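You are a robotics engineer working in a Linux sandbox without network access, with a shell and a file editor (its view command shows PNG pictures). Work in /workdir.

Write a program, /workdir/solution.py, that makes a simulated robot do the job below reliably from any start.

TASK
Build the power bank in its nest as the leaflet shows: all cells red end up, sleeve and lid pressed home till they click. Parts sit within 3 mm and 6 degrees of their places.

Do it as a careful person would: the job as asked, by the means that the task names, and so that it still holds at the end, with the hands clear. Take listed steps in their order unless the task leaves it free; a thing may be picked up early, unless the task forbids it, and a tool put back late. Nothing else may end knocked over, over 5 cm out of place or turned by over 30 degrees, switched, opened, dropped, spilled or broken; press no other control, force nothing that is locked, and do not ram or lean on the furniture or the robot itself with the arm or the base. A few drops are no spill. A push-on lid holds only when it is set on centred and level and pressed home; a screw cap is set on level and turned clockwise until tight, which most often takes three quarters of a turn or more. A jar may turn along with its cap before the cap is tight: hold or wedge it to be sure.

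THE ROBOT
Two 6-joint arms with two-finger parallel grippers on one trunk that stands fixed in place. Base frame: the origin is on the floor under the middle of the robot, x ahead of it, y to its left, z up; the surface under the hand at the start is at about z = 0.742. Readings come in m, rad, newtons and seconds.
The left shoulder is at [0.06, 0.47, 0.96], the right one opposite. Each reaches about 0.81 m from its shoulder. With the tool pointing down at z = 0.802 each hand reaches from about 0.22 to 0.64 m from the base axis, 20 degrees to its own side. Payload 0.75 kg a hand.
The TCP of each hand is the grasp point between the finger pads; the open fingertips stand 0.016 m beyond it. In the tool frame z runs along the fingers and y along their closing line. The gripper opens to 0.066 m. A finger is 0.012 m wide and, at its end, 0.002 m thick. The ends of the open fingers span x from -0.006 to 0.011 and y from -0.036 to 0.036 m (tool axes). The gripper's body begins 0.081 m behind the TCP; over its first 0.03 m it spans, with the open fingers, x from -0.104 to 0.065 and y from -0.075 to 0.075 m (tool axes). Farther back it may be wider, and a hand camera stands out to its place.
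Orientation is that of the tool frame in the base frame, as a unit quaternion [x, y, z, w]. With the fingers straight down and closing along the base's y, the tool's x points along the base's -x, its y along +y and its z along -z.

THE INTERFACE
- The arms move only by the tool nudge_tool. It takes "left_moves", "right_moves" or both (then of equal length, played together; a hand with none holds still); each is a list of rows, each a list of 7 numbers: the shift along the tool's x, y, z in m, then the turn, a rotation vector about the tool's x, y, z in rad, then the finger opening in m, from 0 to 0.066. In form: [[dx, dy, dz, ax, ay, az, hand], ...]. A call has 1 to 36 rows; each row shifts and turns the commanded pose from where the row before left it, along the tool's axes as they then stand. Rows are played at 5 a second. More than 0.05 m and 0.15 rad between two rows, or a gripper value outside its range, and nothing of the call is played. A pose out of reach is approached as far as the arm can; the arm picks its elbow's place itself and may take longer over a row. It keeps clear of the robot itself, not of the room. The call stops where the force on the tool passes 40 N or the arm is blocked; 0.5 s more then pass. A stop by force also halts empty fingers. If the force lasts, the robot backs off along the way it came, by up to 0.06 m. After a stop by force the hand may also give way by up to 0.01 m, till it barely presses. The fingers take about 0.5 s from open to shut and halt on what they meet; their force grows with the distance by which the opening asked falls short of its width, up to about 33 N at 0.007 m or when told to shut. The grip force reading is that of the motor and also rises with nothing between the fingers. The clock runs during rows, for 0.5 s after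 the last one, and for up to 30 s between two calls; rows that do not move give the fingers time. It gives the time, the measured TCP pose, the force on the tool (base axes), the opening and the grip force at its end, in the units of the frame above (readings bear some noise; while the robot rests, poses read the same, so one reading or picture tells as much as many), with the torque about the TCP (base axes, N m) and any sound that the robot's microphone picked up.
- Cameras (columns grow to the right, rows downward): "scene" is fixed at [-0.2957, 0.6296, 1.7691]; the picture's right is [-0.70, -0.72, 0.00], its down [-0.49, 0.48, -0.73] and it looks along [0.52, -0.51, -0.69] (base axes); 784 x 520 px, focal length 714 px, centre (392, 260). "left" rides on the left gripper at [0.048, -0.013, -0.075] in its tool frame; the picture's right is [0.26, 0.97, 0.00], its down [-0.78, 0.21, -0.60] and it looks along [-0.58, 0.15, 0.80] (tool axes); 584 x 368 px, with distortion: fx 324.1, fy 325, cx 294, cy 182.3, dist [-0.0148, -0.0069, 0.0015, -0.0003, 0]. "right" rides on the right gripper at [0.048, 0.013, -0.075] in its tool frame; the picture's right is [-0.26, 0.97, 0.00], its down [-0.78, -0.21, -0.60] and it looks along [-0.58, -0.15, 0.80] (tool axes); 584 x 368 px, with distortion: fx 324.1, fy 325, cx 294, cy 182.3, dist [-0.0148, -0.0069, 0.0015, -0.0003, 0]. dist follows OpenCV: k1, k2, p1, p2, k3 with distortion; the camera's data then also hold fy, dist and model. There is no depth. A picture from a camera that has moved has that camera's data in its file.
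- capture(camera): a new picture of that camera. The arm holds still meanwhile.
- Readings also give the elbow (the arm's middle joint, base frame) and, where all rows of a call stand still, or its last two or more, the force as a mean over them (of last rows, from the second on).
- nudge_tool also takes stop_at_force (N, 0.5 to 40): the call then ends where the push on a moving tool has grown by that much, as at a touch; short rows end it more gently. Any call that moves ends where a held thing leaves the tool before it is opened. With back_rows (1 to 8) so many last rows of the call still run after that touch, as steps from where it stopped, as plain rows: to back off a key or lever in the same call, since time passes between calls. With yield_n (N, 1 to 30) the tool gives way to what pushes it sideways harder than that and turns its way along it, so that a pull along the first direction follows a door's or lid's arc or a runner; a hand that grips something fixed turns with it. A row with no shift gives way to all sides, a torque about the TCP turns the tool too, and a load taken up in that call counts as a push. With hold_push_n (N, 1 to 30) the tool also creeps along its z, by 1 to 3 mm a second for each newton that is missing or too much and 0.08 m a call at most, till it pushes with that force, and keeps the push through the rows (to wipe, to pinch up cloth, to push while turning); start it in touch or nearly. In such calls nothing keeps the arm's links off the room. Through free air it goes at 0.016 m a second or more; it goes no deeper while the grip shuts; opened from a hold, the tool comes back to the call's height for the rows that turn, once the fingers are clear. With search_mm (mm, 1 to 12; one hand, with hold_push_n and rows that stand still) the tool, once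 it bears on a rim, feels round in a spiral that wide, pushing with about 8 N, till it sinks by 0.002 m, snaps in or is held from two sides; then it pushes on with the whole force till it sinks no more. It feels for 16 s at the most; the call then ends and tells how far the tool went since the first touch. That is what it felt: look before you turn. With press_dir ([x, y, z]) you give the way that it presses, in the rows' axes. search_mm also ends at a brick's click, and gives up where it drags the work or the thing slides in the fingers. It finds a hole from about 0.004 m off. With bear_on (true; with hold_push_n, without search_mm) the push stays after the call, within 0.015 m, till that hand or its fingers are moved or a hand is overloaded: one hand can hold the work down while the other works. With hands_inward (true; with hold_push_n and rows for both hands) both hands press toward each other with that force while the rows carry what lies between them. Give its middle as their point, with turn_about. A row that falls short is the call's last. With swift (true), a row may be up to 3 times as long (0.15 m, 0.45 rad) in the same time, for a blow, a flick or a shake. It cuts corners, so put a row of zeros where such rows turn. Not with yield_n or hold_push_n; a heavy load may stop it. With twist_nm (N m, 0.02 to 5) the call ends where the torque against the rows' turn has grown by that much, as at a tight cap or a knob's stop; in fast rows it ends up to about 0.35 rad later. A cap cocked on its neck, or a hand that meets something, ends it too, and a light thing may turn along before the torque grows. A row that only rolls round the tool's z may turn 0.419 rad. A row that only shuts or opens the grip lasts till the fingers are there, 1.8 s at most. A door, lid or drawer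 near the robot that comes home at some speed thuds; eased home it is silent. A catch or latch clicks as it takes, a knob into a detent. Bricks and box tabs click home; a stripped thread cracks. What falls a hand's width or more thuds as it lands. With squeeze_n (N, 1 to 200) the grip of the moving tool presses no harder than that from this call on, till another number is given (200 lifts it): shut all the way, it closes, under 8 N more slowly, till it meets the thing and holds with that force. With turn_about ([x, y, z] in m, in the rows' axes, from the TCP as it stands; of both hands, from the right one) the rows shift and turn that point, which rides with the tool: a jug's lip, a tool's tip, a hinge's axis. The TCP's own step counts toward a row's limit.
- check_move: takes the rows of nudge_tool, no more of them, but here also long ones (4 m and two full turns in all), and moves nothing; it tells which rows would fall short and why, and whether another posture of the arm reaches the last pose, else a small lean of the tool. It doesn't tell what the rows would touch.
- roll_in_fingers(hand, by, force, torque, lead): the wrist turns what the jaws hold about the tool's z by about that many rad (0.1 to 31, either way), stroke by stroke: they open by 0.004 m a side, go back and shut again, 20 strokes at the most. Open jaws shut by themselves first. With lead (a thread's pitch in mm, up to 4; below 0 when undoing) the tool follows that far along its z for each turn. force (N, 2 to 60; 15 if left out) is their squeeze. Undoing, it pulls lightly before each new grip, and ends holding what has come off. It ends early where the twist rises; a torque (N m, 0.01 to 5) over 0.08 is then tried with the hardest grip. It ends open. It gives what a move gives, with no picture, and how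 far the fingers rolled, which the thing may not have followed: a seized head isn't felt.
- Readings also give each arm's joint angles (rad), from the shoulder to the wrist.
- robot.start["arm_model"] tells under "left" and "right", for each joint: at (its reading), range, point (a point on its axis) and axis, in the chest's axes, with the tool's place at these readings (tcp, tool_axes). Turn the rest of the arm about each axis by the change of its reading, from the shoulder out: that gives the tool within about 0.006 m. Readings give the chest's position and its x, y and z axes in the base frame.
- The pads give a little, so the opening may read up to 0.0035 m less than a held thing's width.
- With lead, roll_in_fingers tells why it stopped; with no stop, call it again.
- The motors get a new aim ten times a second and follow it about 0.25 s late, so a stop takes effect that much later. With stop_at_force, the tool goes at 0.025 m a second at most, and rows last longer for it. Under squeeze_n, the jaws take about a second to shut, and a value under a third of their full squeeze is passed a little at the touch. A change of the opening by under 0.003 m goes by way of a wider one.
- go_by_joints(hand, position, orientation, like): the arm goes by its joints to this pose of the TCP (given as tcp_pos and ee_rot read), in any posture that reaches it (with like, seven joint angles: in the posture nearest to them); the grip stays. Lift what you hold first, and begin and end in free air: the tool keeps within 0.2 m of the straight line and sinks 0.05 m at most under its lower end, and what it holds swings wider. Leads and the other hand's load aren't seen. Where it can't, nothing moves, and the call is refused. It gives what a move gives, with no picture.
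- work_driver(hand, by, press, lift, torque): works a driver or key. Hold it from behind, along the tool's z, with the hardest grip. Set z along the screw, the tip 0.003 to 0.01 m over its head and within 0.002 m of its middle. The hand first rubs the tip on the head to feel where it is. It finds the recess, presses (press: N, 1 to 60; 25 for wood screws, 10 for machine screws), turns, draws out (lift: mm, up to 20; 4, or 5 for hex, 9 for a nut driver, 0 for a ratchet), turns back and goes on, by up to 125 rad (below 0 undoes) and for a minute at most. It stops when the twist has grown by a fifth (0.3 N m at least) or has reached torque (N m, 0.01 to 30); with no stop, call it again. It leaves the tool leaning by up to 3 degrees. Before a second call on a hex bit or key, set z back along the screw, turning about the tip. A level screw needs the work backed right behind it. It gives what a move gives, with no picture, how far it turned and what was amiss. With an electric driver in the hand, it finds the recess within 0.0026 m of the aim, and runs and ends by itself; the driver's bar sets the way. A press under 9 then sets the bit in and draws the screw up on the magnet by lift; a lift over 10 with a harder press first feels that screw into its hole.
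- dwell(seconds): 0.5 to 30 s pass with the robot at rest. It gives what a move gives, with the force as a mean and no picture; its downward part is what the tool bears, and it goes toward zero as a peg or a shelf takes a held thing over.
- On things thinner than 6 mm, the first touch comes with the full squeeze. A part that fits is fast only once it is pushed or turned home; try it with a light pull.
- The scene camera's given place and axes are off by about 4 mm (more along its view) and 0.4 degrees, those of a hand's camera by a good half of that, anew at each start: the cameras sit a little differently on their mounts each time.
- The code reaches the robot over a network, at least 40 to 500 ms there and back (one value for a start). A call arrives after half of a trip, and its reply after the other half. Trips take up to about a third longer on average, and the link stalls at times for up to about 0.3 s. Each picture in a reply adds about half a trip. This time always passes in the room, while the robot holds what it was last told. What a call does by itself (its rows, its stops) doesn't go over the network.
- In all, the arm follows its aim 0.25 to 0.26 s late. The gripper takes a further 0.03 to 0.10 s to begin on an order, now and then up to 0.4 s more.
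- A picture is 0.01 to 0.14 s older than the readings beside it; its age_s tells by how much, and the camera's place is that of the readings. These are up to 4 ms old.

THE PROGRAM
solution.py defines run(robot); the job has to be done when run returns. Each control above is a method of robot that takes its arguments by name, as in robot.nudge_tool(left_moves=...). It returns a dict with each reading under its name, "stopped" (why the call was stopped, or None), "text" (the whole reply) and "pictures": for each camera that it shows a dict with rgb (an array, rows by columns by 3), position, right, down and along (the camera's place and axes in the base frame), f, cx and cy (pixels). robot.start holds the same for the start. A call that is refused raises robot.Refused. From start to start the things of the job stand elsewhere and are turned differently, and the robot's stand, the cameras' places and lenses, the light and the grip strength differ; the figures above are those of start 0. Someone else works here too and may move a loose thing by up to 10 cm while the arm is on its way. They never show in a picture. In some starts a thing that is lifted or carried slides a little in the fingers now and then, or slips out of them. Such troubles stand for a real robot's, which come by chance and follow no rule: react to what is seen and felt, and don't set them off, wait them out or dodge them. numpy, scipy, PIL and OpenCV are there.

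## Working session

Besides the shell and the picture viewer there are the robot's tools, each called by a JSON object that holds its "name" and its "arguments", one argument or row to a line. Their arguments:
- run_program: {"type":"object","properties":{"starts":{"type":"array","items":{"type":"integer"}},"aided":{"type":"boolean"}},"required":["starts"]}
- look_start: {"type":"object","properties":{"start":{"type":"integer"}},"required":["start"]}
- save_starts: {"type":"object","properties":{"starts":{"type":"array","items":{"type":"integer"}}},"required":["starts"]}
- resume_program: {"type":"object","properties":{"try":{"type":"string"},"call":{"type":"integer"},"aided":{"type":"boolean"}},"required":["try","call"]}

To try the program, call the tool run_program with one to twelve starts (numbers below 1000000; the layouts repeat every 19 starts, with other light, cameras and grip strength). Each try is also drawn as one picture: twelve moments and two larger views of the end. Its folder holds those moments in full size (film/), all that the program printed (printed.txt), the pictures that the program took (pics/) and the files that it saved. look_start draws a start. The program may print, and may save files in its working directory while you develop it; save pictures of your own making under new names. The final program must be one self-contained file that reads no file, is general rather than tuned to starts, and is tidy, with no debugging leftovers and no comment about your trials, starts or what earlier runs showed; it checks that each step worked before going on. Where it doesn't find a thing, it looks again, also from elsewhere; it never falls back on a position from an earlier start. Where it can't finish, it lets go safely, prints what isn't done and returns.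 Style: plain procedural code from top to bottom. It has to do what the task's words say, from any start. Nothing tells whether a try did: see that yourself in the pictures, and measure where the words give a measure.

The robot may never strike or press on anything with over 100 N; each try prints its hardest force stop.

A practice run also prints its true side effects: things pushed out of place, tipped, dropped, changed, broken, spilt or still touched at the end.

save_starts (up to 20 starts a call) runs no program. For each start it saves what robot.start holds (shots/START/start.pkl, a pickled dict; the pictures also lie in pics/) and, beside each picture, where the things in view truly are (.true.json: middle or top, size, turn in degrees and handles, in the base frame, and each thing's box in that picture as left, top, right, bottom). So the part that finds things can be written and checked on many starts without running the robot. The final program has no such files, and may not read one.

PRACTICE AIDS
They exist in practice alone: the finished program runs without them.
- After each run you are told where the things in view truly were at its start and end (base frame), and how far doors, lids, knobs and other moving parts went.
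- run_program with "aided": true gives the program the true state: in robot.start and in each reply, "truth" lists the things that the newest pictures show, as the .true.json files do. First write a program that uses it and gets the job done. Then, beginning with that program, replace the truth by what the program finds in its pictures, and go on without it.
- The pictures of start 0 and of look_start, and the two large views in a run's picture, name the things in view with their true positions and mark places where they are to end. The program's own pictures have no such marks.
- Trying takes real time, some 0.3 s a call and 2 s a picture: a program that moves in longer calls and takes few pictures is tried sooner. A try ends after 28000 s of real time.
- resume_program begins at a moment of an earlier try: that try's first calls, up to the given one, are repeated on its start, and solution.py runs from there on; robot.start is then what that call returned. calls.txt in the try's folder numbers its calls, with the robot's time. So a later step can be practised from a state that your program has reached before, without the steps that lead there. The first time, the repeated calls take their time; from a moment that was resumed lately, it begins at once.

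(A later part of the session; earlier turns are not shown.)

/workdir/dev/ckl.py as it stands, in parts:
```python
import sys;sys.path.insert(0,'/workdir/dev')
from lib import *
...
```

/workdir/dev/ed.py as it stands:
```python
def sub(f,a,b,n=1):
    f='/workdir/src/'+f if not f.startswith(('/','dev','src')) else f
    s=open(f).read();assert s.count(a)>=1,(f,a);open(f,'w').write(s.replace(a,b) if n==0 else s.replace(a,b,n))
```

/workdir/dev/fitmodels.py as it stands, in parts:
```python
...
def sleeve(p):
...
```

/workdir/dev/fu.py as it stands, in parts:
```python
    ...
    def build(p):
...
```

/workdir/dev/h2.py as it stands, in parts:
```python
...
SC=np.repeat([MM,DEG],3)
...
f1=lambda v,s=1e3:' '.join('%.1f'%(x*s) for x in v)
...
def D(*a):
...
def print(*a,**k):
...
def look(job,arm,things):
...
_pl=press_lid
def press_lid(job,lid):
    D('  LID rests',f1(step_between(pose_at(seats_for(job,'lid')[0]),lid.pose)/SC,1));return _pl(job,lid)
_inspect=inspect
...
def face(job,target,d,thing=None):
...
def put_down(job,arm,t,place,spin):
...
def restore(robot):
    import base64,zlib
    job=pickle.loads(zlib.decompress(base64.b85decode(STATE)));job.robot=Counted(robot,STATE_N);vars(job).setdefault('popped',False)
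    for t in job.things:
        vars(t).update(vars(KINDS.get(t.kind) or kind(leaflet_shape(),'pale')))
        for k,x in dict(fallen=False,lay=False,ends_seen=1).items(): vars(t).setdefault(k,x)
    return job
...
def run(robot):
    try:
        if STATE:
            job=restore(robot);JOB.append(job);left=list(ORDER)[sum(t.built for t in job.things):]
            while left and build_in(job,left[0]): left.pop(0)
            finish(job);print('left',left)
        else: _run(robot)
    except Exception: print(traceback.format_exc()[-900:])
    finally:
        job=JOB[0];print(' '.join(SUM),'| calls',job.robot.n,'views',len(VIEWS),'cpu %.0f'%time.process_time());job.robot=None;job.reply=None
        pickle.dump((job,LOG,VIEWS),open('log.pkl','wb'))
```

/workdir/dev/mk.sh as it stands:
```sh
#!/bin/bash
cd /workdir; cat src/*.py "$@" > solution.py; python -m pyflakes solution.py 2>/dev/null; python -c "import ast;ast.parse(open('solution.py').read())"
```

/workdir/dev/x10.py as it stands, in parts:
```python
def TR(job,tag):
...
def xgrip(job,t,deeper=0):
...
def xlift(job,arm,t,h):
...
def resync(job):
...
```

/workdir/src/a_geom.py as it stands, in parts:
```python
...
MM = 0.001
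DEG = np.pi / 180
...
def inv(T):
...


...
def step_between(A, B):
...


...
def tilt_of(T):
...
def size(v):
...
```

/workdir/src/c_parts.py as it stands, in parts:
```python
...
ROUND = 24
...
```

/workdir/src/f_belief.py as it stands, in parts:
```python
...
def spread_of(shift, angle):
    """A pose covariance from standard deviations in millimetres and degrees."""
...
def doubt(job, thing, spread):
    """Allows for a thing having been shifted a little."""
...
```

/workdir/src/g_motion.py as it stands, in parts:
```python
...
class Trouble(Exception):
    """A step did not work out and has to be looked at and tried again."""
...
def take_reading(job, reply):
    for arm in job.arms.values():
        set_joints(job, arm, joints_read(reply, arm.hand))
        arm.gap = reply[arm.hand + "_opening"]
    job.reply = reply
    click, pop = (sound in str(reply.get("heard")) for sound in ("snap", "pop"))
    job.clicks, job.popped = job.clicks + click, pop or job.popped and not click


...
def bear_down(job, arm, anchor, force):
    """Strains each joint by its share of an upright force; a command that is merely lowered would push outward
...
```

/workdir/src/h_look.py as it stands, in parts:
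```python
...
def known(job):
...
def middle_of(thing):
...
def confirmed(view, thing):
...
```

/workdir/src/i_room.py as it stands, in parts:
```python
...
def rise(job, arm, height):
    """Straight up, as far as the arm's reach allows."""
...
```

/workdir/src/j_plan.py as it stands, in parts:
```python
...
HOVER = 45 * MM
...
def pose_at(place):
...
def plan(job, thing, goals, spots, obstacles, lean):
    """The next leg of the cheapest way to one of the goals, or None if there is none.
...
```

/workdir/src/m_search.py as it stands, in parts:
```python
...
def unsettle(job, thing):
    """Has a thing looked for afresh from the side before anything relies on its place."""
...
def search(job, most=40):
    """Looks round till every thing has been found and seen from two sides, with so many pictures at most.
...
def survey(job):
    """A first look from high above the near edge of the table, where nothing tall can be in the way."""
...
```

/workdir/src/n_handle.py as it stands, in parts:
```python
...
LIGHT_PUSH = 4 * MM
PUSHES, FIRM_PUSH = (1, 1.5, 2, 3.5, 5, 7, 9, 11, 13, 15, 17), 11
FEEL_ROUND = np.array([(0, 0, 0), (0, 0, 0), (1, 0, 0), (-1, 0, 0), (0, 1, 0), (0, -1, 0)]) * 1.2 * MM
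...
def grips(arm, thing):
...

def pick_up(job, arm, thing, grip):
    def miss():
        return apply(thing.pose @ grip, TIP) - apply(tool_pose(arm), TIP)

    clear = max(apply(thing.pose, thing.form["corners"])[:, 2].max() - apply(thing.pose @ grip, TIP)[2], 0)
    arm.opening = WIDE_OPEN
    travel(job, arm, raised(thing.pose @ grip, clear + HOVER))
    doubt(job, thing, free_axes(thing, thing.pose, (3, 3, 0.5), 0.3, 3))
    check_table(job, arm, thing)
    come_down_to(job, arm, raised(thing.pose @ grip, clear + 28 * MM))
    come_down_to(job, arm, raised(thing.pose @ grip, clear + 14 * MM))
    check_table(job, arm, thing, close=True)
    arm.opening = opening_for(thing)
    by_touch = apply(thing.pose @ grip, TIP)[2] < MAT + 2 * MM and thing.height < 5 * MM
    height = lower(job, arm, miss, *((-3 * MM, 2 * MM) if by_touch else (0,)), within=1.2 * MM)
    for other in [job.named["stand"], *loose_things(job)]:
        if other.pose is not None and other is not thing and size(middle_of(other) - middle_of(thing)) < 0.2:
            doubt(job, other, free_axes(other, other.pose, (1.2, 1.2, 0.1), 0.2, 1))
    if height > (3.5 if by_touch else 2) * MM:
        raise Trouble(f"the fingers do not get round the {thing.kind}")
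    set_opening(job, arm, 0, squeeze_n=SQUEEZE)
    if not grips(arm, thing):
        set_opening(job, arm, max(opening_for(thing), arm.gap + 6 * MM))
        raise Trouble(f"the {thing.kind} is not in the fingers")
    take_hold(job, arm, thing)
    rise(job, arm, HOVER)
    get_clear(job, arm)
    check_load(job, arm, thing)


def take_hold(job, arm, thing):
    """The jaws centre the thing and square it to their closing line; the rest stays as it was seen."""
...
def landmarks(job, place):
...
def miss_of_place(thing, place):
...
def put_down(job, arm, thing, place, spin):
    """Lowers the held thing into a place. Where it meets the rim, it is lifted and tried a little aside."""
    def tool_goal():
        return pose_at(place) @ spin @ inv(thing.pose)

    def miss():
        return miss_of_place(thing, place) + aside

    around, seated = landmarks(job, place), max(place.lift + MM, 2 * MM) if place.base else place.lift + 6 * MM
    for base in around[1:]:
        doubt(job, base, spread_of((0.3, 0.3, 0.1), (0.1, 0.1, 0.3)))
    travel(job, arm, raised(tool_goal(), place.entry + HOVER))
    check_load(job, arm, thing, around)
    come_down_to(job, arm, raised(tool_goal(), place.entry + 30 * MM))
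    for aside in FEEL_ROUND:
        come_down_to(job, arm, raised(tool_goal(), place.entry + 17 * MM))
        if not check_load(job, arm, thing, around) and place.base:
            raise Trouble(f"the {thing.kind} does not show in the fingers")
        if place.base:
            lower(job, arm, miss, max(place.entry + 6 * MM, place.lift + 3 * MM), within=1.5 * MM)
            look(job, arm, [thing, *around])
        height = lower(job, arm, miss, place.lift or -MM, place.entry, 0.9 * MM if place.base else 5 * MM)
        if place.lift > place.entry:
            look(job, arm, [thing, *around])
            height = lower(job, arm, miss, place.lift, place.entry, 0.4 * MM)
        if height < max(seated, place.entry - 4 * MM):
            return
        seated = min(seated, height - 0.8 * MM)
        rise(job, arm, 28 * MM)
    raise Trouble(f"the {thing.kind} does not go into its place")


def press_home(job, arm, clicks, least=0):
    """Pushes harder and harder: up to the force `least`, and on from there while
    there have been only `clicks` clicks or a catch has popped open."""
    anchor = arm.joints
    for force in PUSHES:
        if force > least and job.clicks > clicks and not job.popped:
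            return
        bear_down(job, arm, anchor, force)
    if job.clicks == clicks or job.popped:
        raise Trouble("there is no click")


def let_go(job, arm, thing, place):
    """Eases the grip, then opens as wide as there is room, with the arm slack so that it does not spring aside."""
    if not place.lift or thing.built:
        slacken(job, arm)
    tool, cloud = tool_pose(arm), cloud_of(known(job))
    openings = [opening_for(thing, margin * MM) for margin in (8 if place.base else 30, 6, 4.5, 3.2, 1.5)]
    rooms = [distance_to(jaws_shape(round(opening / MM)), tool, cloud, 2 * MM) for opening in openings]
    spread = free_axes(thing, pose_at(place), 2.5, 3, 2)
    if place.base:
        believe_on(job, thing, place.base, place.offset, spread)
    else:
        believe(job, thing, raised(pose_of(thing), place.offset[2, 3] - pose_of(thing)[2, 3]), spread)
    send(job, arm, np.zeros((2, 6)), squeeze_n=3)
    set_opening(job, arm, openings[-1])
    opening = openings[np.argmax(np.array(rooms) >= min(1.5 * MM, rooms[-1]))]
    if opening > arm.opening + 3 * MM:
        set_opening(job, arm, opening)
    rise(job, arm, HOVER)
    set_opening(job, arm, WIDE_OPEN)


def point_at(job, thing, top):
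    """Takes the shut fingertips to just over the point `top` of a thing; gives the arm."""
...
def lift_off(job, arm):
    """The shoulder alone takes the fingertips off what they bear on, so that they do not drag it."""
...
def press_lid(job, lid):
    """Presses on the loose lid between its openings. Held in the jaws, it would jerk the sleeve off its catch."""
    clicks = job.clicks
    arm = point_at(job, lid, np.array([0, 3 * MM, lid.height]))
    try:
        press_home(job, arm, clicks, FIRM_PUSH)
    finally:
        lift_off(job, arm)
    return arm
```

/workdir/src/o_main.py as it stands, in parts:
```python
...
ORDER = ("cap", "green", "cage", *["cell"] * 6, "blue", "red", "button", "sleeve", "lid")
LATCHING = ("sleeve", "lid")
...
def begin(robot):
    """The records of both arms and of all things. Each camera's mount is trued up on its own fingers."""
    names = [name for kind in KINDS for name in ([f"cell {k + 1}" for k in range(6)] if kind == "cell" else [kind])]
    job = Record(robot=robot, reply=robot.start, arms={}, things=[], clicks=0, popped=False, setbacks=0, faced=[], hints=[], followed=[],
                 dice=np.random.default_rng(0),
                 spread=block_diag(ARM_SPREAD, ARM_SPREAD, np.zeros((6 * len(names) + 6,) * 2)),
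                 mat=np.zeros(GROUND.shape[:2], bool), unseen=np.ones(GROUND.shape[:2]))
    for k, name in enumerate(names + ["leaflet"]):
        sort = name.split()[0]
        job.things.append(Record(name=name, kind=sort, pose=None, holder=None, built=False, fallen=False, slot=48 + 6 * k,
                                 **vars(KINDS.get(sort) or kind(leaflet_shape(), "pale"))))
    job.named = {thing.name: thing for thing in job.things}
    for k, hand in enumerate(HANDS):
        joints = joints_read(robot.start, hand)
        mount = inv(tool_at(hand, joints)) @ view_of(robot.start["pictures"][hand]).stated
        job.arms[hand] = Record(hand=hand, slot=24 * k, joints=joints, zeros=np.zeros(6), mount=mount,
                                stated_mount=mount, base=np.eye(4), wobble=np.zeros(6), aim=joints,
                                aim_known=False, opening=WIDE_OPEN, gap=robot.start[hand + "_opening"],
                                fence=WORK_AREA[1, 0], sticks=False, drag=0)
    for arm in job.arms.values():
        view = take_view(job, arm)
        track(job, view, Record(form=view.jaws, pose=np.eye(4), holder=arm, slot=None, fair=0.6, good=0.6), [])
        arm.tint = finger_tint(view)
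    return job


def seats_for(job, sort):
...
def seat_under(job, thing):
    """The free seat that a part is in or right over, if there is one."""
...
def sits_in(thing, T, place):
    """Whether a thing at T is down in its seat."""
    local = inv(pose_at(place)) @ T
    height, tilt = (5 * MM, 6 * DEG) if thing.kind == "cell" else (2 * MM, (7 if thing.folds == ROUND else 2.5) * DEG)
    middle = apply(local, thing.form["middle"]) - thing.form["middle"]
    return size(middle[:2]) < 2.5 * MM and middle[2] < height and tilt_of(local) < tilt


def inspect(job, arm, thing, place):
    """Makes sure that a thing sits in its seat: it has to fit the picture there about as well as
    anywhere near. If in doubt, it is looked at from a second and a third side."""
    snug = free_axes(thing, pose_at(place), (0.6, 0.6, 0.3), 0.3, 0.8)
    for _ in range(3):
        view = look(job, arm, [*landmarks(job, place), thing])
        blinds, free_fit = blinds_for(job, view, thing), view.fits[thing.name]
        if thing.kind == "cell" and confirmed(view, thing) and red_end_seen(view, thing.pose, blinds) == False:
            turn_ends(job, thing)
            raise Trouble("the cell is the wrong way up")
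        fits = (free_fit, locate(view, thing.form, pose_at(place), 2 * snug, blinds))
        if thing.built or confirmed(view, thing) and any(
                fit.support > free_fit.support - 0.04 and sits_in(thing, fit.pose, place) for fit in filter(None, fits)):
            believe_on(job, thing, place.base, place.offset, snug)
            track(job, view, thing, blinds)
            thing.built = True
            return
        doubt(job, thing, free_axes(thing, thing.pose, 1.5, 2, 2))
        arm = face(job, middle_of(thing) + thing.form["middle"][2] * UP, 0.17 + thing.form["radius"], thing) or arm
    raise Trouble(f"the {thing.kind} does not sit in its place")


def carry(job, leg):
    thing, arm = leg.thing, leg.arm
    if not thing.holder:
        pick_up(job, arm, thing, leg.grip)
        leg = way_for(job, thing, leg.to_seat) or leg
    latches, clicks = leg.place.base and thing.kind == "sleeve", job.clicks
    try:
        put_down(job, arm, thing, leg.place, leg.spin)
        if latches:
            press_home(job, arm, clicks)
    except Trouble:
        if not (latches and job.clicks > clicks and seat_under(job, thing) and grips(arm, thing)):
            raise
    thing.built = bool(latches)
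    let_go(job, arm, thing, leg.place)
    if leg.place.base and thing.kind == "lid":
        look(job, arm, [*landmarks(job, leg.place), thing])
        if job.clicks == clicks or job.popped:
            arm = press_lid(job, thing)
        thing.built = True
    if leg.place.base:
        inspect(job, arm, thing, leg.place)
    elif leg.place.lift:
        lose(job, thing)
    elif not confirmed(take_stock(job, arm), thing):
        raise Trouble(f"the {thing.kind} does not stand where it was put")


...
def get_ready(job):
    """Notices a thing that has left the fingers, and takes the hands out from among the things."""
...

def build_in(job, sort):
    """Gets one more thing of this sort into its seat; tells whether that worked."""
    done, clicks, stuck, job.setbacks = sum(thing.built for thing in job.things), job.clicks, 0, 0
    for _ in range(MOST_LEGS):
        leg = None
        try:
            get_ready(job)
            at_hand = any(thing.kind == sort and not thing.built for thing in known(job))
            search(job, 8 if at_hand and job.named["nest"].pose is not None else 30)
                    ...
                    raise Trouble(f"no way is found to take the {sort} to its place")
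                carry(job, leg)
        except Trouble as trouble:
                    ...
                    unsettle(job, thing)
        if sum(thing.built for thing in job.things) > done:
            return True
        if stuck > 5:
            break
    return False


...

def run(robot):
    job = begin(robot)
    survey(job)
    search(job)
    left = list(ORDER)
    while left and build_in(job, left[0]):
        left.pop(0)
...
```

```bash
cd /workdir; cat > dev/x11.py <<'EOF'
def finish(job):
    resync(job);lid=job.named['lid'];lid.built=False;place=seats_for(job,'lid')[0];lid.built=True
    sl=job.named['sleeve'];sl.built=False;sp=seats_for(job,'sleeve')[0]
    arm=xgrip(job,sl)
    sl.built=True;let_go(job,arm,sl,sp);TR(job,'let go');look(job,arm,[lid])
    arm=xgrip(job,lid,-3)
    for h in (2,3,4,5): xlift(job,arm,lid,h)
EOF
dev/mk.sh dev/h2.py dev/state46.py dev/x10.py dev/x11.py
```

```text
(no output)
```

{"name": "resume_program", "arguments": {
  "try": "046_start52",
  "call": 872,
  "aided": true
}}

```text
start 52: the program ran to its end; ended at 1245 s after 42 calls; force stops 0; side effects: wb lid is still touched; picture: runs/056_start52/film.png
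truly, at the start (base frame, m): bottom cap middle [0.35, 0.066, 0.749], turned 158.0 degrees; green contact board middle [0.464, -0.172, 0.756], turned -91.0 degrees; cell cage middle [0.316, 0.276, 0.782], turned -110.0 degrees; cell middle [0.338, 0.376, 0.774], turned -140.0 degrees; cell middle [0.465, 0.305, 0.779], turned -50.0 degrees; cell middle [0.33, 0.205, 0.774], turned 128.0 degrees; cell middle [0.56, 0.248, 0.749], turned 87.0 degrees; cell middle [0.328, 0.153, 0.774], turned -123.0 degrees; cell middle [0.412, 0.063, 0.756], turned -12.0 degrees; blue contact board middle [0.463, -0.272, 0.759], turned -91.0 degrees; red control board middle [0.461, -0.372, 0.76], turned -91.0 degrees; power button middle [0.357, -0.181, 0.748], turned 125.0 degrees; sleeve middle [0.323, -0.094, 0.781], turned -55.0 degrees; port lid middle [0.35, -0.362, 0.749], turned 4.0 degrees; board rest middle [0.463, -0.272, 0.748], turned -91.0 degrees; leaflet middle [0.622, -0.008, 0.873], turned -92.0 degrees
truly, at the end (base frame, m): bottom cap middle [0.45, 0.0, 0.755], turned -90.0 degrees; blue contact board middle [0.45, 0.001, 0.827], turned -90.0 degrees; red control board middle [0.449, 0.001, 0.836], turned -91.0 degrees; power button middle [0.437, 0.001, 0.84], turned 9.0 degrees; sleeve middle [0.45, 0.0, 0.795], turned -90.0 degrees; port lid middle [0.448, -0.002, 0.849], turned -90.0 degrees; leaflet middle [0.622, -0.008, 0.873], turned -92.0 degrees; cell stand middle [0.464, 0.245, 0.753], turned -90.0 degrees; board rest middle [0.463, -0.272, 0.748], turned -91.0 degrees; charger middle [0.293, -0.675, 0.753], turned -90.0 degrees; cable box middle [0.39, -0.675, 0.749], turned -92.0 degrees
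left []
<snap> <pop> | calls 914 views 5 cpu 3
```

```bash
cd /workdir; grep -E " T |heard|!!" runs/056_start52/dbg.txt | cut -c1-170
```

```text
[886]    heard snap
[887]    T gripped | cap 450,0,748/755/761 t0 y-89 | sl 450,0,756/795/835 t0 y-90 | lid 450,0,831/837/844 t0 y-90
[894]    T let go | cap 450,0,748/755/761 t0 y-89 | sl 450,0,756/795/835 t0 y-89 | lid 450,0,831/837/844 t0 y-89
[906]    T gripped | cap 450,0,748/755/761 t0 y-90 | sl 450,0,756/795/835 t0 y-90 | lid 450,0,831/837/844 t0 y-90
[908]    T lifted -0.8 0.4 1.1 | cap 449,0,748/755/762 t0 y-90 | sl 449,0,756/796/836 t0 y-90 | lid 449,0,831/838/845 t0 y-90
[910]    T lifted 0.0 -0.0 0.3 | cap 449,0,749/755/762 t0 y-90 | sl 449,0,757/796/836 t0 y-90 | lid 449,0,832/838/845 t0 y-90
[911]    heard pop
[912]    T lifted -0.5 -1.4 4.9 | cap 450,0,748/755/761 t0 y-90 | sl 450,0,756/795/835 t0 y-90 | lid 449,-1,837/844/851 t0 y-90
[914]    T lifted -0.4 -0.6 5.1 | cap 450,0,748/755/761 t0 y-90 | sl 450,0,756/795/835 t0 y-90 | lid 448,-2,842/849/856 t0 y-90
[914] !! left []
[914] !! <snap> <pop> | calls 914 views 5 cpu 3
```

```bash
cd /workdir; cat src/j_plan.py; grep -n "built" src/l_find.py src/m_search.py
```

```text
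# ----------------------------------------------------------------------------
# Planning: which hand, which grip, and whether the thing has to be set down on
# the way so that it can be gripped anew or by the other hand.
# ----------------------------------------------------------------------------

HOVER = 45 * MM
RELAY_COST = 9


def site(base, offset, entry=0.0, lift=0.0, cost=0.0):
    """A place for a thing: an offset from another thing, or a pose if `base` is None. The thing
    first meets something at `entry` above the place, and it is let go at `lift` above it."""
    return Record(base=base, offset=offset, entry=entry, lift=lift, cost=cost)


def pose_at(place):
    return place.base.pose @ place.offset if place.base else place.offset


def spins_of(thing):
    return np.array([level((0, 0, 0), k * 2 * np.pi / thing.folds) for k in range(thing.folds)])


def is_lying(thing):
    """Whether a thing is not upright; for a held one, whether it was picked up so."""
    return thing.lay if thing.holder else tilt_of(thing.pose) > 0.5


def cell_grips(thing):
    """The camera sees a cell swing in the fingers only if it does not look along it."""
    for (rank, height), tilt, flip in itertools.product(enumerate(thing.tips), range(0, 181, 10), (0, np.pi)):
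        R = about_y(np.pi - tilt * DEG) @ about_z(flip)
        grip = pose(UP * (height + 4 * MM) - R @ (TIP - 4 * MM * UP), R)
        yield grip, 0.5 * rank + 2 * max(1 - abs(apply(grip, (48 * MM, 0, -75 * MM))[0]) / (25 * MM), 0)


def upright_grips(thing):
    offsets = (0,) if thing.folds == ROUND else range(-24, 25, 8)
    for (rank, height), tilt, flip, x in itertools.product(enumerate(thing.tips), range(-44, 45, 4), (0, np.pi), offsets):
        R = about_y(np.pi - tilt * DEG) @ about_z(flip)
        tip = (x * MM, 0, height + TIP_HALF_WIDTH * abs(np.sin(tilt * DEG)))
        yield pose(tip - R @ TIP, R), 1.5 * rank + (x / 13) ** 2


def righting_grips(thing):
    """Grips from all round, for a part that has fallen over."""
    closing = turn((np.pi / 2 * on_its_side(thing), 0, 0))
    for quarter, along, tilt, flip in itertools.product(range(4), (-0.6, 0, 0.6), range(-60, 61, 10), (0, np.pi)):
        face = pose(UP * thing.height / 2, closing @ about_y(quarter * np.pi / 2))
        length, _, depth = np.abs((2 * thing.form["high"][0], thing.width, thing.height) @ face[:3, :3])
        R = about_y(np.pi - tilt * DEG) @ about_z(flip)
        sunk = min(0.6 * depth + 2 * MM, 12 * MM) - 0.6 * TIP_HALF_WIDTH * abs(np.sin(tilt * DEG))
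        if length > 20 * MM or not along:
            yield face @ pose((along * length / 2, 0, depth / 2 - sunk) - R @ TIP, R), 2 * along ** 2


def grips_of(thing):
    """Tool poses in the thing's frame, and their costs."""
    grips = cell_grips if thing.kind == "cell" else righting_grips if is_lying(thing) else upright_grips
    return [np.array(column, float) for column in zip(*grips(thing))]


def posture_cost(arm, tools):
    """How awkward each tool pose is for the arm; infinite where it cannot be held above the table."""
    q = motor_angles(arm, tools)
    bend = np.maximum(q[..., 2] + arm.zeros[2] - ELBOW_CRANK, 0.01)
    tilt = np.arccos(np.clip(-tools[..., 2, 2], -1, 1))
    cost = (tilt / (45 * DEG)) ** 2 + (0.7 / bend) ** 2 + (0.35 / np.maximum(q[..., 4], 0.01)) ** 2
    lowest = (tools[..., 2, :3] @ HAND["corners"].T).min(axis=-1) + tools[..., 2, 3]
    cost += 50 * np.maximum(q[..., 1] - HIGHEST[1] + 0.1, 0)
    fine = ((q > LOWEST + 0.1) & (q < HIGHEST - (0.1, 0.04, 0.1, 0.1, 0.1, 0.1))).all(axis=-1)
    fine &= (bend > 0.25) & (q[..., 4] > 0.2)
    return np.where(fine & (lowest > TABLE + 17 * MM), cost, np.inf)


def opening_for(thing, margin=None):
    """The opening with this margin a side, or else the one for picking up. A lying cell guides the fingers round itself."""
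    margin = margin or (2.7 if thing.kind == "cell" and is_lying(thing) else 4) * MM
    return min(width_of(thing) + 2 * margin, WIDE_OPEN)


def crowding(arm, thing, T, tool, opening, cloud):
    """The cost of the hand's nearness to other things while it handles `thing` at T."""
    jaws = jaws_shape(round(opening / MM))
    room = room_to_fixtures(arm, motor_angles(arm, tool), opening)
    if room < 0.8 * MM or lowest_of([(jaws, tool)]) < TABLE - 2 * MM:
        return np.inf
    room = min(room, room_to_fixtures(arm, motor_angles(arm, raised(tool, 20 * MM)), WIDE_OPEN),
               distance_to(HAND, tool, np.r_[cloud, apply(T, thing.cloud)]) - 3 * MM, distance_to(jaws, tool, cloud))
    return (3 * MM / room) ** 1.5 if room > 0.8 * MM else np.inf


def leans_for(thing):
    """Slight changes to the first grip, in the thing's frame, for where the plain grips are awkward.
    An upright part is gripped leaning away from the robot; a lying one less deeply, and turned a little."""
    if thing.holder or thing.folds == ROUND and not is_lying(thing):
        return []
    if is_lying(thing):
        shallow = inv(thing.pose) @ raised(thing.pose, 2.5 * MM)
        return [shallow @ pose(R=about_z(spin * DEG)) for spin in ((0, 5, -5) if thing.folds == ROUND else (0,))]
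    pivot, side = pose(UP * thing.tips[0]), np.sign(thing.pose[0, 1])
    return [pivot @ pose(R=turn((-side * roll * DEG, 0, 0))) @ inv(pivot) for roll in (4, 8)]


def plan(job, thing, goals, spots, obstacles, lean):
    """The next leg of the cheapest way to one of the goals, or None if there is none.

    Costs are tabled by place, grip (with its hand) and spin. Nearness to other things is
    worked out only for the entries that the cheapest way would use. After setbacks the
    grips' costs are shuffled, so that the same failure is not repeated."""
    grips, grip_costs = grips_of(thing)
    arms = [arm for arm in job.arms.values() for _ in grips]
    grips, grip_costs = np.r_[grips, grips], np.r_[grip_costs, grip_costs]
    grip_costs += job.dice.uniform(0, 3 * max(job.setbacks - 1, 0), len(grips))
    if thing.holder:
        arms, grips, grip_costs = arms + [thing.holder], np.r_[grips, [inv(thing.pose)]], np.r_[grip_costs, 0]
    spins, cloud = spins_of(thing), cloud_of(other for other in obstacles if other is not thing)
    places = [site(None, pose_of(thing) @ lean)] + goals + spots
    poses = np.array([raised(pose_at(place), place.lift) for place in places])
    table = np.empty((len(places), len(grips), len(spins)))
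    for arm in job.arms.values():
        own = np.array([other is arm for other in arms])
        for i, place in enumerate(places):
            tools = poses[i] @ spins @ grips[own, None]
            above = posture_cost(arm, raised(tools, place.entry - place.lift + HOVER))
            table[i, own] = (posture_cost(arm, tools) + 0.2 * above) * (2 if place.base else 1) + place.cost
    if thing.holder:
        table[0] = np.inf
        table[0, -1] = 0
    checked, best, first_spot = {(0, len(grips) - 1, 0)} if thing.holder else set(), table.min(axis=2), 1 + len(goals)
    while True:
        stops = [best[1:first_spot]]
        for _ in range(2 if spots else 0):
            onward = (best[first_spot:] + grip_costs + np.min(stops[-1], axis=0)).min(axis=1) + RELAY_COST
            stops.append(np.r_[best[1:first_spot], best[first_spot:] + onward[:, None]])
        way, total, i = [], None, 0
        for costs in stops[::-1]:
            by_grip = best[i] + grip_costs + costs.min(axis=0)
            g = by_grip.argmin()
            total = total or by_grip[g]
            way += [(i, g, table[i, g].argmin())]
            i = 1 + costs[:, g].argmin()
            way += [(i, g, table[i, g].argmin())]
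            if i < first_spot:
                break
        if not np.isfinite(total):
            return None
        if checked.issuperset(way):
            (_, g, before), (i, _, after) = way[:2]
            return Record(arm=arms[g], grip=lean @ spins[before] @ grips[g], place=places[i], spin=spins[after],
                          tool=poses[i] @ spins[after] @ grips[g], final=i < first_spot, cost=total)
        for i, g, s in set(way) - checked:
            checked.add((i, g, s))
            opening = opening_for(thing, 2 * MM if 0 < i < first_spot else None)
            table[i, g, s] += crowding(arms[g], thing, poses[i], poses[i] @ spins[s] @ grips[g], opening, cloud)
            best[i, g] = table[i, g].min()
src/l_find.py:203:    tops = [apply(other.pose, UP * other.height)[2] - MAT for other in job.things if other.built]
src/l_find.py:224:    """Whether a thing at T would stand where another one is. One that fell may be in or on a built one."""
src/l_find.py:231:        if inside.mean() > 0.4 and not holds and not (thing.fallen and other.built and other.colour != thing.colour):
src/m_search.py:11:    return [thing for thing in known(job) if thing.width and not thing.holder and not thing.built]
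src/m_search.py:38:              for other in job.things if (other.colour, other.width) == (thing.colour, thing.width) and not other.built
src/m_search.py:68:            elif fit.shown > 0.8 and not fit.counts and not thing.built:
```

```bash
cd /workdir; cat src/m_search.py
```

```text
# ----------------------------------------------------------------------------
# Searching: where to point a camera, and what to conclude from what it shows.
# ----------------------------------------------------------------------------

FIRST_VIEWS = (  # the point looked at, heading and slant in degrees, and distance; for the left arm
    ((0.42, 0.10), -15, 33, 0.40), ((0.28, 0.08), -20, 18, 0.35), ((0.30, 0.34), 0, 15, 0.35),
    ((0.43, 0.34), 0, 28, 0.37), ((0.59, 0.32), 0, 42, 0.42), ((0.60, 0.10), -10, 48, 0.55))


def loose_things(job):
    return [thing for thing in known(job) if thing.width and not thing.holder and not thing.built]


def is_sure(thing):
    """A thing is surely there once it has been seen from two directions."""
    return thing.ends_seen > 0 and (np.array(thing.sightings) @ thing.sightings[0]).min() < np.cos(10 * DEG)


def lose(job, thing):
    """Forgets where a thing is; the search for it will begin there."""
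    near = np.exp(-(np.linalg.norm((GROUND - middle_of(thing))[..., :2], axis=2) / 0.12) ** 2)
    job.unseen = np.maximum(job.unseen * (0.25 if thing.fallen or is_sure(thing) else 1), 0.1 + near)
    job.mat &= near < 0.88
    thing.pose = thing.holder = None
    job.hints, job.followed = [], []


def unsettle(job, thing):
    """Has a thing looked for afresh from the side before anything relies on its place."""
    doubt(job, thing, free_axes(thing, thing.pose, (4, 4, 2), 3, 5))
    thing.sightings, thing.misses = thing.sightings[-1:], 0


def mistaken(job, view, thing, fit):
    """Whether the thing turned half round, or another of its colour and width, fits the picture better."""
    blinds, spread = blinds_for(job, view, thing), at_rest(thing, thing.pose, 1.5, 1.5)
    rivals = [locate(view, other.form, thing.pose @ level((0, 0, 0), yaw), spread, blinds)
              for other in job.things if (other.colour, other.width) == (thing.colour, thing.width) and not other.built
              for yaw in (0, np.pi)[other is thing:3 - min(other.folds, 2)]]
    return any(rival.support > fit.support + 0.06 for rival in filter(None, rivals))


def note_ground(job, view):
    """Keeps the maps of where bare mat is, and of where nobody has looked yet or something new lies."""
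    points = GROUND.reshape(-1, 3)
    blinds = [(form, T, 4 * MM) for form, T, _ in blinds_for(job, view)]
    away = np.linalg.norm(points - view.pose[:3, 3], axis=1)
    seen = unhidden(view, points, blinds) & (away < 0.5)
    bare = share_of(view, "mat", points[seen, None]) > 0.5
    job.unseen.flat[seen] = np.where(job.mat.flat[seen] & ~bare, 0.5, job.unseen.flat[seen] * away[seen] * 1.2)
    job.mat.flat[seen] = bare
    for thing in loose_things(job):
        if lies_flat(thing, thing.pose):
            job.mat.flat[hidden(thing.form, thing.pose, middle_of(thing) + 3 * UP, points, 8 * MM)] = True


def take_stock(job, arm):
    """One picture of the table: confirms things, forgets those that are not there, and finds new ones."""
    things = [thing for thing in known(job) if thing.kind in ("nest", "stand")] + loose_things(job)
    view = look(job, arm, things)
    for thing in things:
        fit = view.fits[thing.name]
        if fit and fit.shown > 0.6 and in_range(view, thing, middle_of(thing)):
            if fit.counts and thing.width and thing.folds < ROUND and not is_lying(thing) and mistaken(job, view, thing, fit):
                thing.misses = 2
            elif fit.counts and fit.support > thing.good - 0.1:
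                note_sighting(job, view, thing)
            elif fit.shown > 0.8 and not fit.counts and not thing.built:
                thing.misses += 1
        if thing.misses >= min(len(thing.sightings), 2):
            lose(job, thing)
    discover(job, view)
    note_ground(job, view)
    return view


def camera_toward(target, heading, slant, distance):
    """A camera pose that shows the target in the part of the picture that the fingers leave free."""
    ray = about_z(heading) @ about_y(np.pi - slant) @ UP
    return pose(target - distance * ray, about_z(heading) @ about_y(np.pi - slant - 17 * DEG) @ about_z(np.pi / 2))


def face(job, target, distance, thing=None):
    """Takes a free hand to where its camera sees the target, from a direction not yet tried; gives its arm."""
    cameras = np.array([camera_toward(target, heading * DEG, slant * DEG, distance * farther)
                        for heading in range(0, 360, 20) for slant in (8, 22, 36, 50) for farther in (1, 1.3)])
    rays = unit(target - cameras[:, :3, 3])
    shunned = [ray for point, ray in job.faced[-30:] if size(point - target) < 0.04] + (thing.sightings if thing else [])
    costs = sum(3 * np.exp((rays @ ray - 1) / 0.03) for ray in shunned) + np.tile((0, 1), len(rays) // 2)
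    if thing and (not thing.ends_seen or is_lying(thing) and thing.folds < ROUND):
        costs = costs + 5 * (np.abs(rays @ thing.pose[:3, 2]) < 0.5)
    options = []
    for arm in job.arms.values():
        tools = cameras @ inv(arm.mount)
        effort = 0.3 * np.linalg.norm(motor_angles(arm, tools) - arm.joints, axis=1) + posture_cost(arm, tools)
        options += [(cost, arm, tool, ray) for cost, tool, ray in zip(costs + effort, tools, rays)
                    if np.isfinite(cost) and not load_of(job, arm)]
    cloud, others = cloud_of(known(job)), [other for other in known(job) if other is not thing]
    for _, arm, tool, ray in sorted(options, key=lambda option: option[0]):
        eye = (tool @ arm.mount)[:3, 3]
        if (not any(hidden(other.form, pose_of(other), eye, target[None] - 12 * MM * ray, 3 * MM) for other in others)
                and room_at(job, arm, motor_angles(arm, tool), cloud) > 25 * MM):
            job.faced.append((target, ray))
            arm.opening = WIDE_OPEN
            travel(job, arm, tool)
            return arm
    return None


def least_seen(job):
    """The patch of open table that most needs a look; on or near the mat, and rather where no mat showed."""
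    points = GROUND.reshape(-1, 3)
    for thing in known(job):
        job.unseen.flat[hidden(thing.form, pose_of(thing), middle_of(thing) + 3 * UP, points, 4 * MM)] = 0
    beside_mat = cv2.distanceTransform(np.uint8(~job.mat), cv2.DIST_L2, 3) * PITCH
    aside = np.maximum(np.abs(GROUND[..., 1] - job.named["leaflet"].pose[1, 3]) - 0.4, 0)
    need = job.unseen ** 2 * (3 - 2 * job.mat) / (1 + (beside_mat / 0.06) ** 2 + (aside / 0.04) ** 2)
    inside = within_bounds(job, GROUND)
    return points[(cv2.GaussianBlur(need * inside, (0, 0), 2) * inside).argmax()]


def best_hint(job):
    """The most promising near miss of a thing that is still missing; each place is looked at twice at most."""
    missing = {thing.kind for thing in job.things if thing.pose is None}
    hints = [hint for hint in job.hints
             if hint.thing.kind in missing and within_bounds(job, hint.pose[:3, 3])
             and sum(size(point - hint.pose[:3, 3]) < 0.04 for point in job.followed) < 2
             and not overlaps(job, hint.thing, hint.pose)]
    return max(hints, key=lambda hint: hint.promise + (hint.thing.kind == "stand"), default=None)


def look_at(job, target, distance, thing=None):
    with contextlib.suppress(Trouble):
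        arm = face(job, target, distance, thing)
        if arm:
            take_stock(job, arm)


def search(job, most=40):
    """Looks round till every thing has been found and seen from two sides, with so many pictures at most.
    A part that stays missing is taken to have fallen. The cell stand is only in the way, so it is looked
    for only where there is a hint of it."""
    for count in range(most):
        for thing in job.things:
            thing.fallen |= count == 14 and thing.pose is None and thing.width > 0
        thing = next((thing for thing in known(job) if thing.kind in KINDS and not is_sure(thing)), None)
        missing, hint = any(thing.pose is None for thing in job.things if thing.kind != "stand"), best_hint(job)
        if hint and (hint.thing.kind == "stand" or not thing and count % 3 < 2):
            job.followed.append(hint.pose[:3, 3])
            look_at(job, apply(hint.pose, hint.thing.form["middle"]), 0.17 + hint.thing.form["radius"])
        elif thing:
            sightings = len(thing.sightings)
            look_at(job, middle_of(thing), 0.17 + thing.form["radius"], thing)
            if thing.pose is not None and len(thing.sightings) == sightings:
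                thing.misses += 0.5
                if thing.misses >= 1.5:
                    lose(job, thing)
        elif missing:
            target = least_seen(job)
            look_at(job, target + 5 * MM * UP, 0.28)
            job.unseen[np.linalg.norm(GROUND - target, axis=2) < 0.04] *= 0.5
        else:
            return


def survey(job):
    """A first look from high above the near edge of the table, where nothing tall can be in the way."""
    views = []
    for arm, side in zip(job.arms.values(), SIDES):
        for (x, y), heading, slant, distance in FIRST_VIEWS:
            camera = camera_toward(np.array([x, side * y, TABLE]), side * heading * DEG, slant * DEG, distance)
            with contextlib.suppress(Trouble):
                travel(job, arm, camera @ inv(arm.mount))
            views.append(take_stock(job, arm))
    leaflet, T = job.named["leaflet"], find_leaflet(job, views)
    for thing in known(job):
        if hidden(leaflet.form, T, views[-1].pose[:3, 3], middle_of(thing)[None], -10 * MM) and not is_sure(thing):
            lose(job, thing)
    for arm in job.arms.values():
        arm.fence = T[0, 3] + 75 * MM
    if job.named["nest"].pose is None:
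        believe(job, leaflet, T, spread_of(0, 0))
    else:
        believe_on(job, leaflet, job.named["nest"], inv(job.named["nest"].pose) @ T, spread_of(0, 0))
```

```bash
cd /workdir; cat > /tmp/e.py <<'EOF'
import sys;sys.path.insert(0,'/workdir/dev')
from ed import sub
def between(f,a,b,new):
    f='/workdir/'+f;s=open(f).read();i=s.index(a);k=s.index(b,i) if b else len(s);open(f,'w').write(s[:i]+new+s[k:])
sub('g_motion.py','''    click, pop = (sound in str(reply.get("heard")) for sound in ("snap", "pop"))
    job.clicks, job.popped = job.clicks + click, pop or job.popped and not click
''','''    job.clicks += "snap" in str(reply.get("heard"))
    job.pops += "pop" in str(reply.get("heard"))
''')
n='src/n_handle.py'
sub(n,'PUSHES, FIRM_PUSH = (1, 1.5, 2, 3.5, 5, 7, 9, 11, 13, 15, 17), 11','PUSHES = (1, 1.5, 2, 3.5, 5, 6, 7, 8, 9, 10, 11, 12.5, 14, 15.5, 17)')
sub(n,'def pick_up(job, arm, thing, grip):','def grasp(job, arm, thing, grip):')
sub(n,'''    take_hold(job, arm, thing)
    rise(job, arm, HOVER)
''','''    take_hold(job, arm, thing)


def pick_up(job, arm, thing, grip):
    grasp(job, arm, thing, grip)
    rise(job, arm, HOVER)
''')
sub(n,'''    around, seated = landmarks(job, place), max(place.lift + MM, 2 * MM) if place.base else place.lift + 6 * MM
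''','''    around, clicks = landmarks(job, place), job.clicks
    seated = max(place.lift + MM, 2 * MM) if place.base else place.lift + 6 * MM
''')
sub(n,'        if height < max(seated, place.entry - 4 * MM):','        if height < max(seated, place.entry - 4 * MM) or job.clicks > clicks:')
between(n,'def press_home','def let_go','''def press_home(job, arm, clicks, most):
    """Pushes harder and harder till there have been more than `clicks` clicks, or up to the force `most`.
    It goes no further than it must, because an overloaded catch pops open again."""
    anchor = arm.joints
    for force in PUSHES:
        if job.clicks == clicks and force <= most:
            bear_down(job, arm, anchor, force)


''')
between(n,'def press_lid',None,'''def press_lid(job, lid, most):
    """Presses on the lid between its openings. Held in the jaws, it would jerk the sleeve off its catch."""
    clicks = job.clicks
    arm = point_at(job, lid, np.array([0, 3 * MM, lid.height]))
    try:
        press_home(job, arm, clicks, most)
    finally:
        lift_off(job, arm)


def press_sleeve(job, sleeve, most):
    """Grips the sleeve where it stands and presses it down; a push on the lid does not make its catch take."""
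    leg, clicks = plan(job, sleeve, [sleeve.seat], [], known(job), np.eye(4)), job.clicks
    if not leg:
        raise Trouble("the fingers cannot get at the sleeve")
    grasp(job, leg.arm, sleeve, leg.grip)
    try:
        press_home(job, leg.arm, clicks, most)
    finally:
        let_go(job, leg.arm, sleeve, sleeve.seat)
''')
o='src/o_main.py'
sub(o,'clicks=0, popped=False,','clicks=0, pops=0,')
sub(o,'''    height, tilt = (5 * MM, 6 * DEG) if thing.kind == "cell" else (2 * MM, (7 if thing.folds == ROUND else 2.5) * DEG)
''','''    height, tilt = {"cell": (5, 6), "button": (2, 7), "lid": (3.2, 3)}.get(thing.kind, (2, 2.5))
''')
sub(o,'middle[2] < height and tilt_of(local) < tilt','middle[2] < height * MM and tilt_of(local) < tilt * DEG')
sub(o,'            thing.built = True\n            return\n','            thing.built, thing.seat = True, place\n            return\n')
between(o,'    latches, clicks = leg.place.base','    if leg.place.base:\n        inspect','''    clicks = job.clicks
    try:
        put_down(job, arm, thing, leg.place, leg.spin)
        if leg.place.base and thing.kind == "sleeve":
            press_home(job, arm, clicks, PUSHES[-1])
            if job.clicks == clicks and miss_of_place(thing, leg.place)[2] < -3 * MM:
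                raise Trouble("the sleeve does not go down")
    except Trouble:
        if not (job.clicks > clicks and seat_under(job, thing) and grips(arm, thing)):
            raise
    let_go(job, arm, thing, leg.place)
    thing.built, thing.seat = job.clicks > clicks, leg.place
''')
sub(o,'''def build_in(job, sort):''','''def make_fast(job):
    """Presses on lid and sleeve, as far as they are on, till each is held by its catch; tells whether they are.
    Pressing the lid may pop the sleeve's catch open, so the sleeve comes last."""
    presses = [(press, job.named[sort]) for press, sort in ((press_lid, "lid"), (press_sleeve, "sleeve"))
               if job.named[sort].built]
    for most, (press, thing) in itertools.product((11, 14, 17), presses):
        if job.clicks - job.pops < len(presses):
            try:
                get_ready(job)
                press(job, thing, most)
            except Trouble as trouble:
                print(f"Setback: {trouble}.")
    return job.clicks - job.pops >= len(presses)


def build_in(job, sort):''')
sub(o,'''        if sum(thing.built for thing in job.things) > done:
            return True
''','''        if sum(thing.built for thing in job.things) > done:
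            if make_fast(job) or job.clicks > clicks:
                return True
            job.named[sort].built = False
            unsettle(job, job.named[sort])
''')
sub(o,'''def finish(job):''','''def stands_in_nest(job):
    """Whether the bank, judged by its lid, has stayed in its place under the pressing."""
    lid = job.named["lid"]
    doubt(job, lid, spread_of(3, 2))
    for _ in range(3):
        with contextlib.suppress(Trouble):
            arm = face(job, middle_of(lid), 0.25, lid)
            if arm and confirmed(look(job, arm, [job.named["nest"], lid]), lid):
                local = inv(job.named["nest"].pose) @ lid.pose
                if size(local[:2, 3]) < 3 * MM and size(local[:3, 0] - (1, 0, 0)) + tilt_of(local) < 6 * DEG:
                    return True
    return False


def finish(job):''')
between(o,'    finish(job)\n    print(f"Not done',None,'''    if not left and job.clicks - job.pops < len(LATCHING):
        left.append("a catch has not clicked")
    if not left and not stands_in_nest(job):
        left.append("the bank does not stand true in its nest")
    finish(job)
    print(f"Not done: {', '.join(left)}." if left else "The power bank is built; sleeve and lid have clicked.")
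''')
sub(o,'''def run(robot):
    job = begin(robot)
    survey(job)
    search(job)
    left = list(ORDER)
''','''def build(job):
    """Builds the parts in, one after the other; tells what is not done."""
    left = list(ORDER[sum(thing.built for thing in job.things):])
''')
sub(o,'''    finish(job)
    print(f"Not done''','''    return left


def run(robot):
    job = begin(robot)
    survey(job)
    search(job)
    left = build(job)
    finish(job)
    print(f"Not done''')
h='dev/h2.py'
sub(h,'''def press_lid(job,lid):
    D('  LID rests',f1(step_between(pose_at(seats_for(job,'lid')[0]),lid.pose)/SC,1));return _pl(job,lid)''','''def press_lid(job,lid,most):
    D('== press lid',most);SUM.append('P');return _pl(job,lid,most)
_ps=press_sleeve
def press_sleeve(job,t,most):
    D('== press sleeve',most);SUM.append('S');return _ps(job,t,most)
_sin=stands_in_nest
def stands_in_nest(job):
    r=_sin(job);D('  NEST',r,f1(step_between(job.named['nest'].pose,job.named['lid'].pose)/SC,1));return r''')
sub(h,"vars(job).setdefault('popped',False)","vars(job).setdefault('pops',0)")
sub(h,'''left=list(ORDER)[sum(t.built for t in job.things):]
            while left and build_in(job,left[0]): left.pop(0)
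            finish(job);print('left',left)''','''sl=job.named['sleeve']
            if sl.built and not hasattr(sl,'seat'): sl.built=False;sl.seat=seats_for(job,'sleeve')[0];sl.built=True
            left=build(job);finish(job);print('left',left)''')
EOF
python /tmp/e.py; grep -n "popped" src/*.py; dev/mk.sh dev/h2.py dev/state52.py; grep -n "false\|stand" runs/039_start57/dbg.txt | grep -v look | head -30 | cut -c1-150
```

```text
604:[631]   FOUND stand at 277.5 631.7 751.2 yaw 4 tilt 4
606:[634] !! Setback: the stand is not where it was.
607:[637]   face 275.7 654.1 750.1 stand left
609:[638]   LOSE stand at 275.7 654.1 750.1 yaw 3 tilt 4
617:[646]   FOUND stand at 288.1 576.1 752.7 yaw -1 tilt 3
660:[689]   face 288.0 576.3 752.7 stand left
662:[690]   LOSE stand at 288.0 576.3 752.7 yaw -1 tilt 3
```

{"name": "resume_program", "arguments": {
  "try": "039_start52",
  "call": 791
}}

```text
start 52: the program ran to its end; ended at 1167 s after 49 calls; force stops 0; side effects: none; picture: runs/057_start52/film.png
truly, at the start (base frame, m): bottom cap middle [0.35, 0.066, 0.749], turned 158.0 degrees; green contact board middle [0.464, -0.172, 0.756], turned -91.0 degrees; cell cage middle [0.316, 0.276, 0.782], turned -110.0 degrees; cell middle [0.338, 0.376, 0.774], turned -140.0 degrees; cell middle [0.465, 0.305, 0.779], turned -50.0 degrees; cell middle [0.33, 0.205, 0.774], turned 128.0 degrees; cell middle [0.56, 0.248, 0.749], turned 87.0 degrees; cell middle [0.328, 0.153, 0.774], turned -123.0 degrees; cell middle [0.412, 0.063, 0.756], turned -12.0 degrees; blue contact board middle [0.463, -0.272, 0.759], turned -91.0 degrees; red control board middle [0.461, -0.372, 0.76], turned -91.0 degrees; power button middle [0.357, -0.181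, 0.748], turned 125.0 degrees; sleeve middle [0.323, -0.094, 0.781], turned -55.0 degrees; port lid middle [0.35, -0.362, 0.749], turned 4.0 degrees; board rest middle [0.463, -0.272, 0.748], turned -91.0 degrees; leaflet middle [0.622, -0.008, 0.873], turned -92.0 degrees
truly, at the end (base frame, m): bottom cap middle [0.45, 0.0, 0.755], turned -90.0 degrees; red control board middle [0.45, -0.001, 0.836], turned -90.0 degrees; sleeve middle [0.45, 0.0, 0.795], turned -89.0 degrees; port lid middle [0.45, 0.0, 0.839], turned -89.0 degrees; charger middle [0.293, -0.675, 0.753], turned -90.0 degrees; cable box middle [0.39, -0.675, 0.749], turned -92.0 degrees; board rest middle [0.463, -0.272, 0.748], turned -91.0 degrees; cell stand middle [0.464, 0.245, 0.753], turned -90.0 degrees
left []
lid <snap> | calls 840 views 8 cpu 6
```

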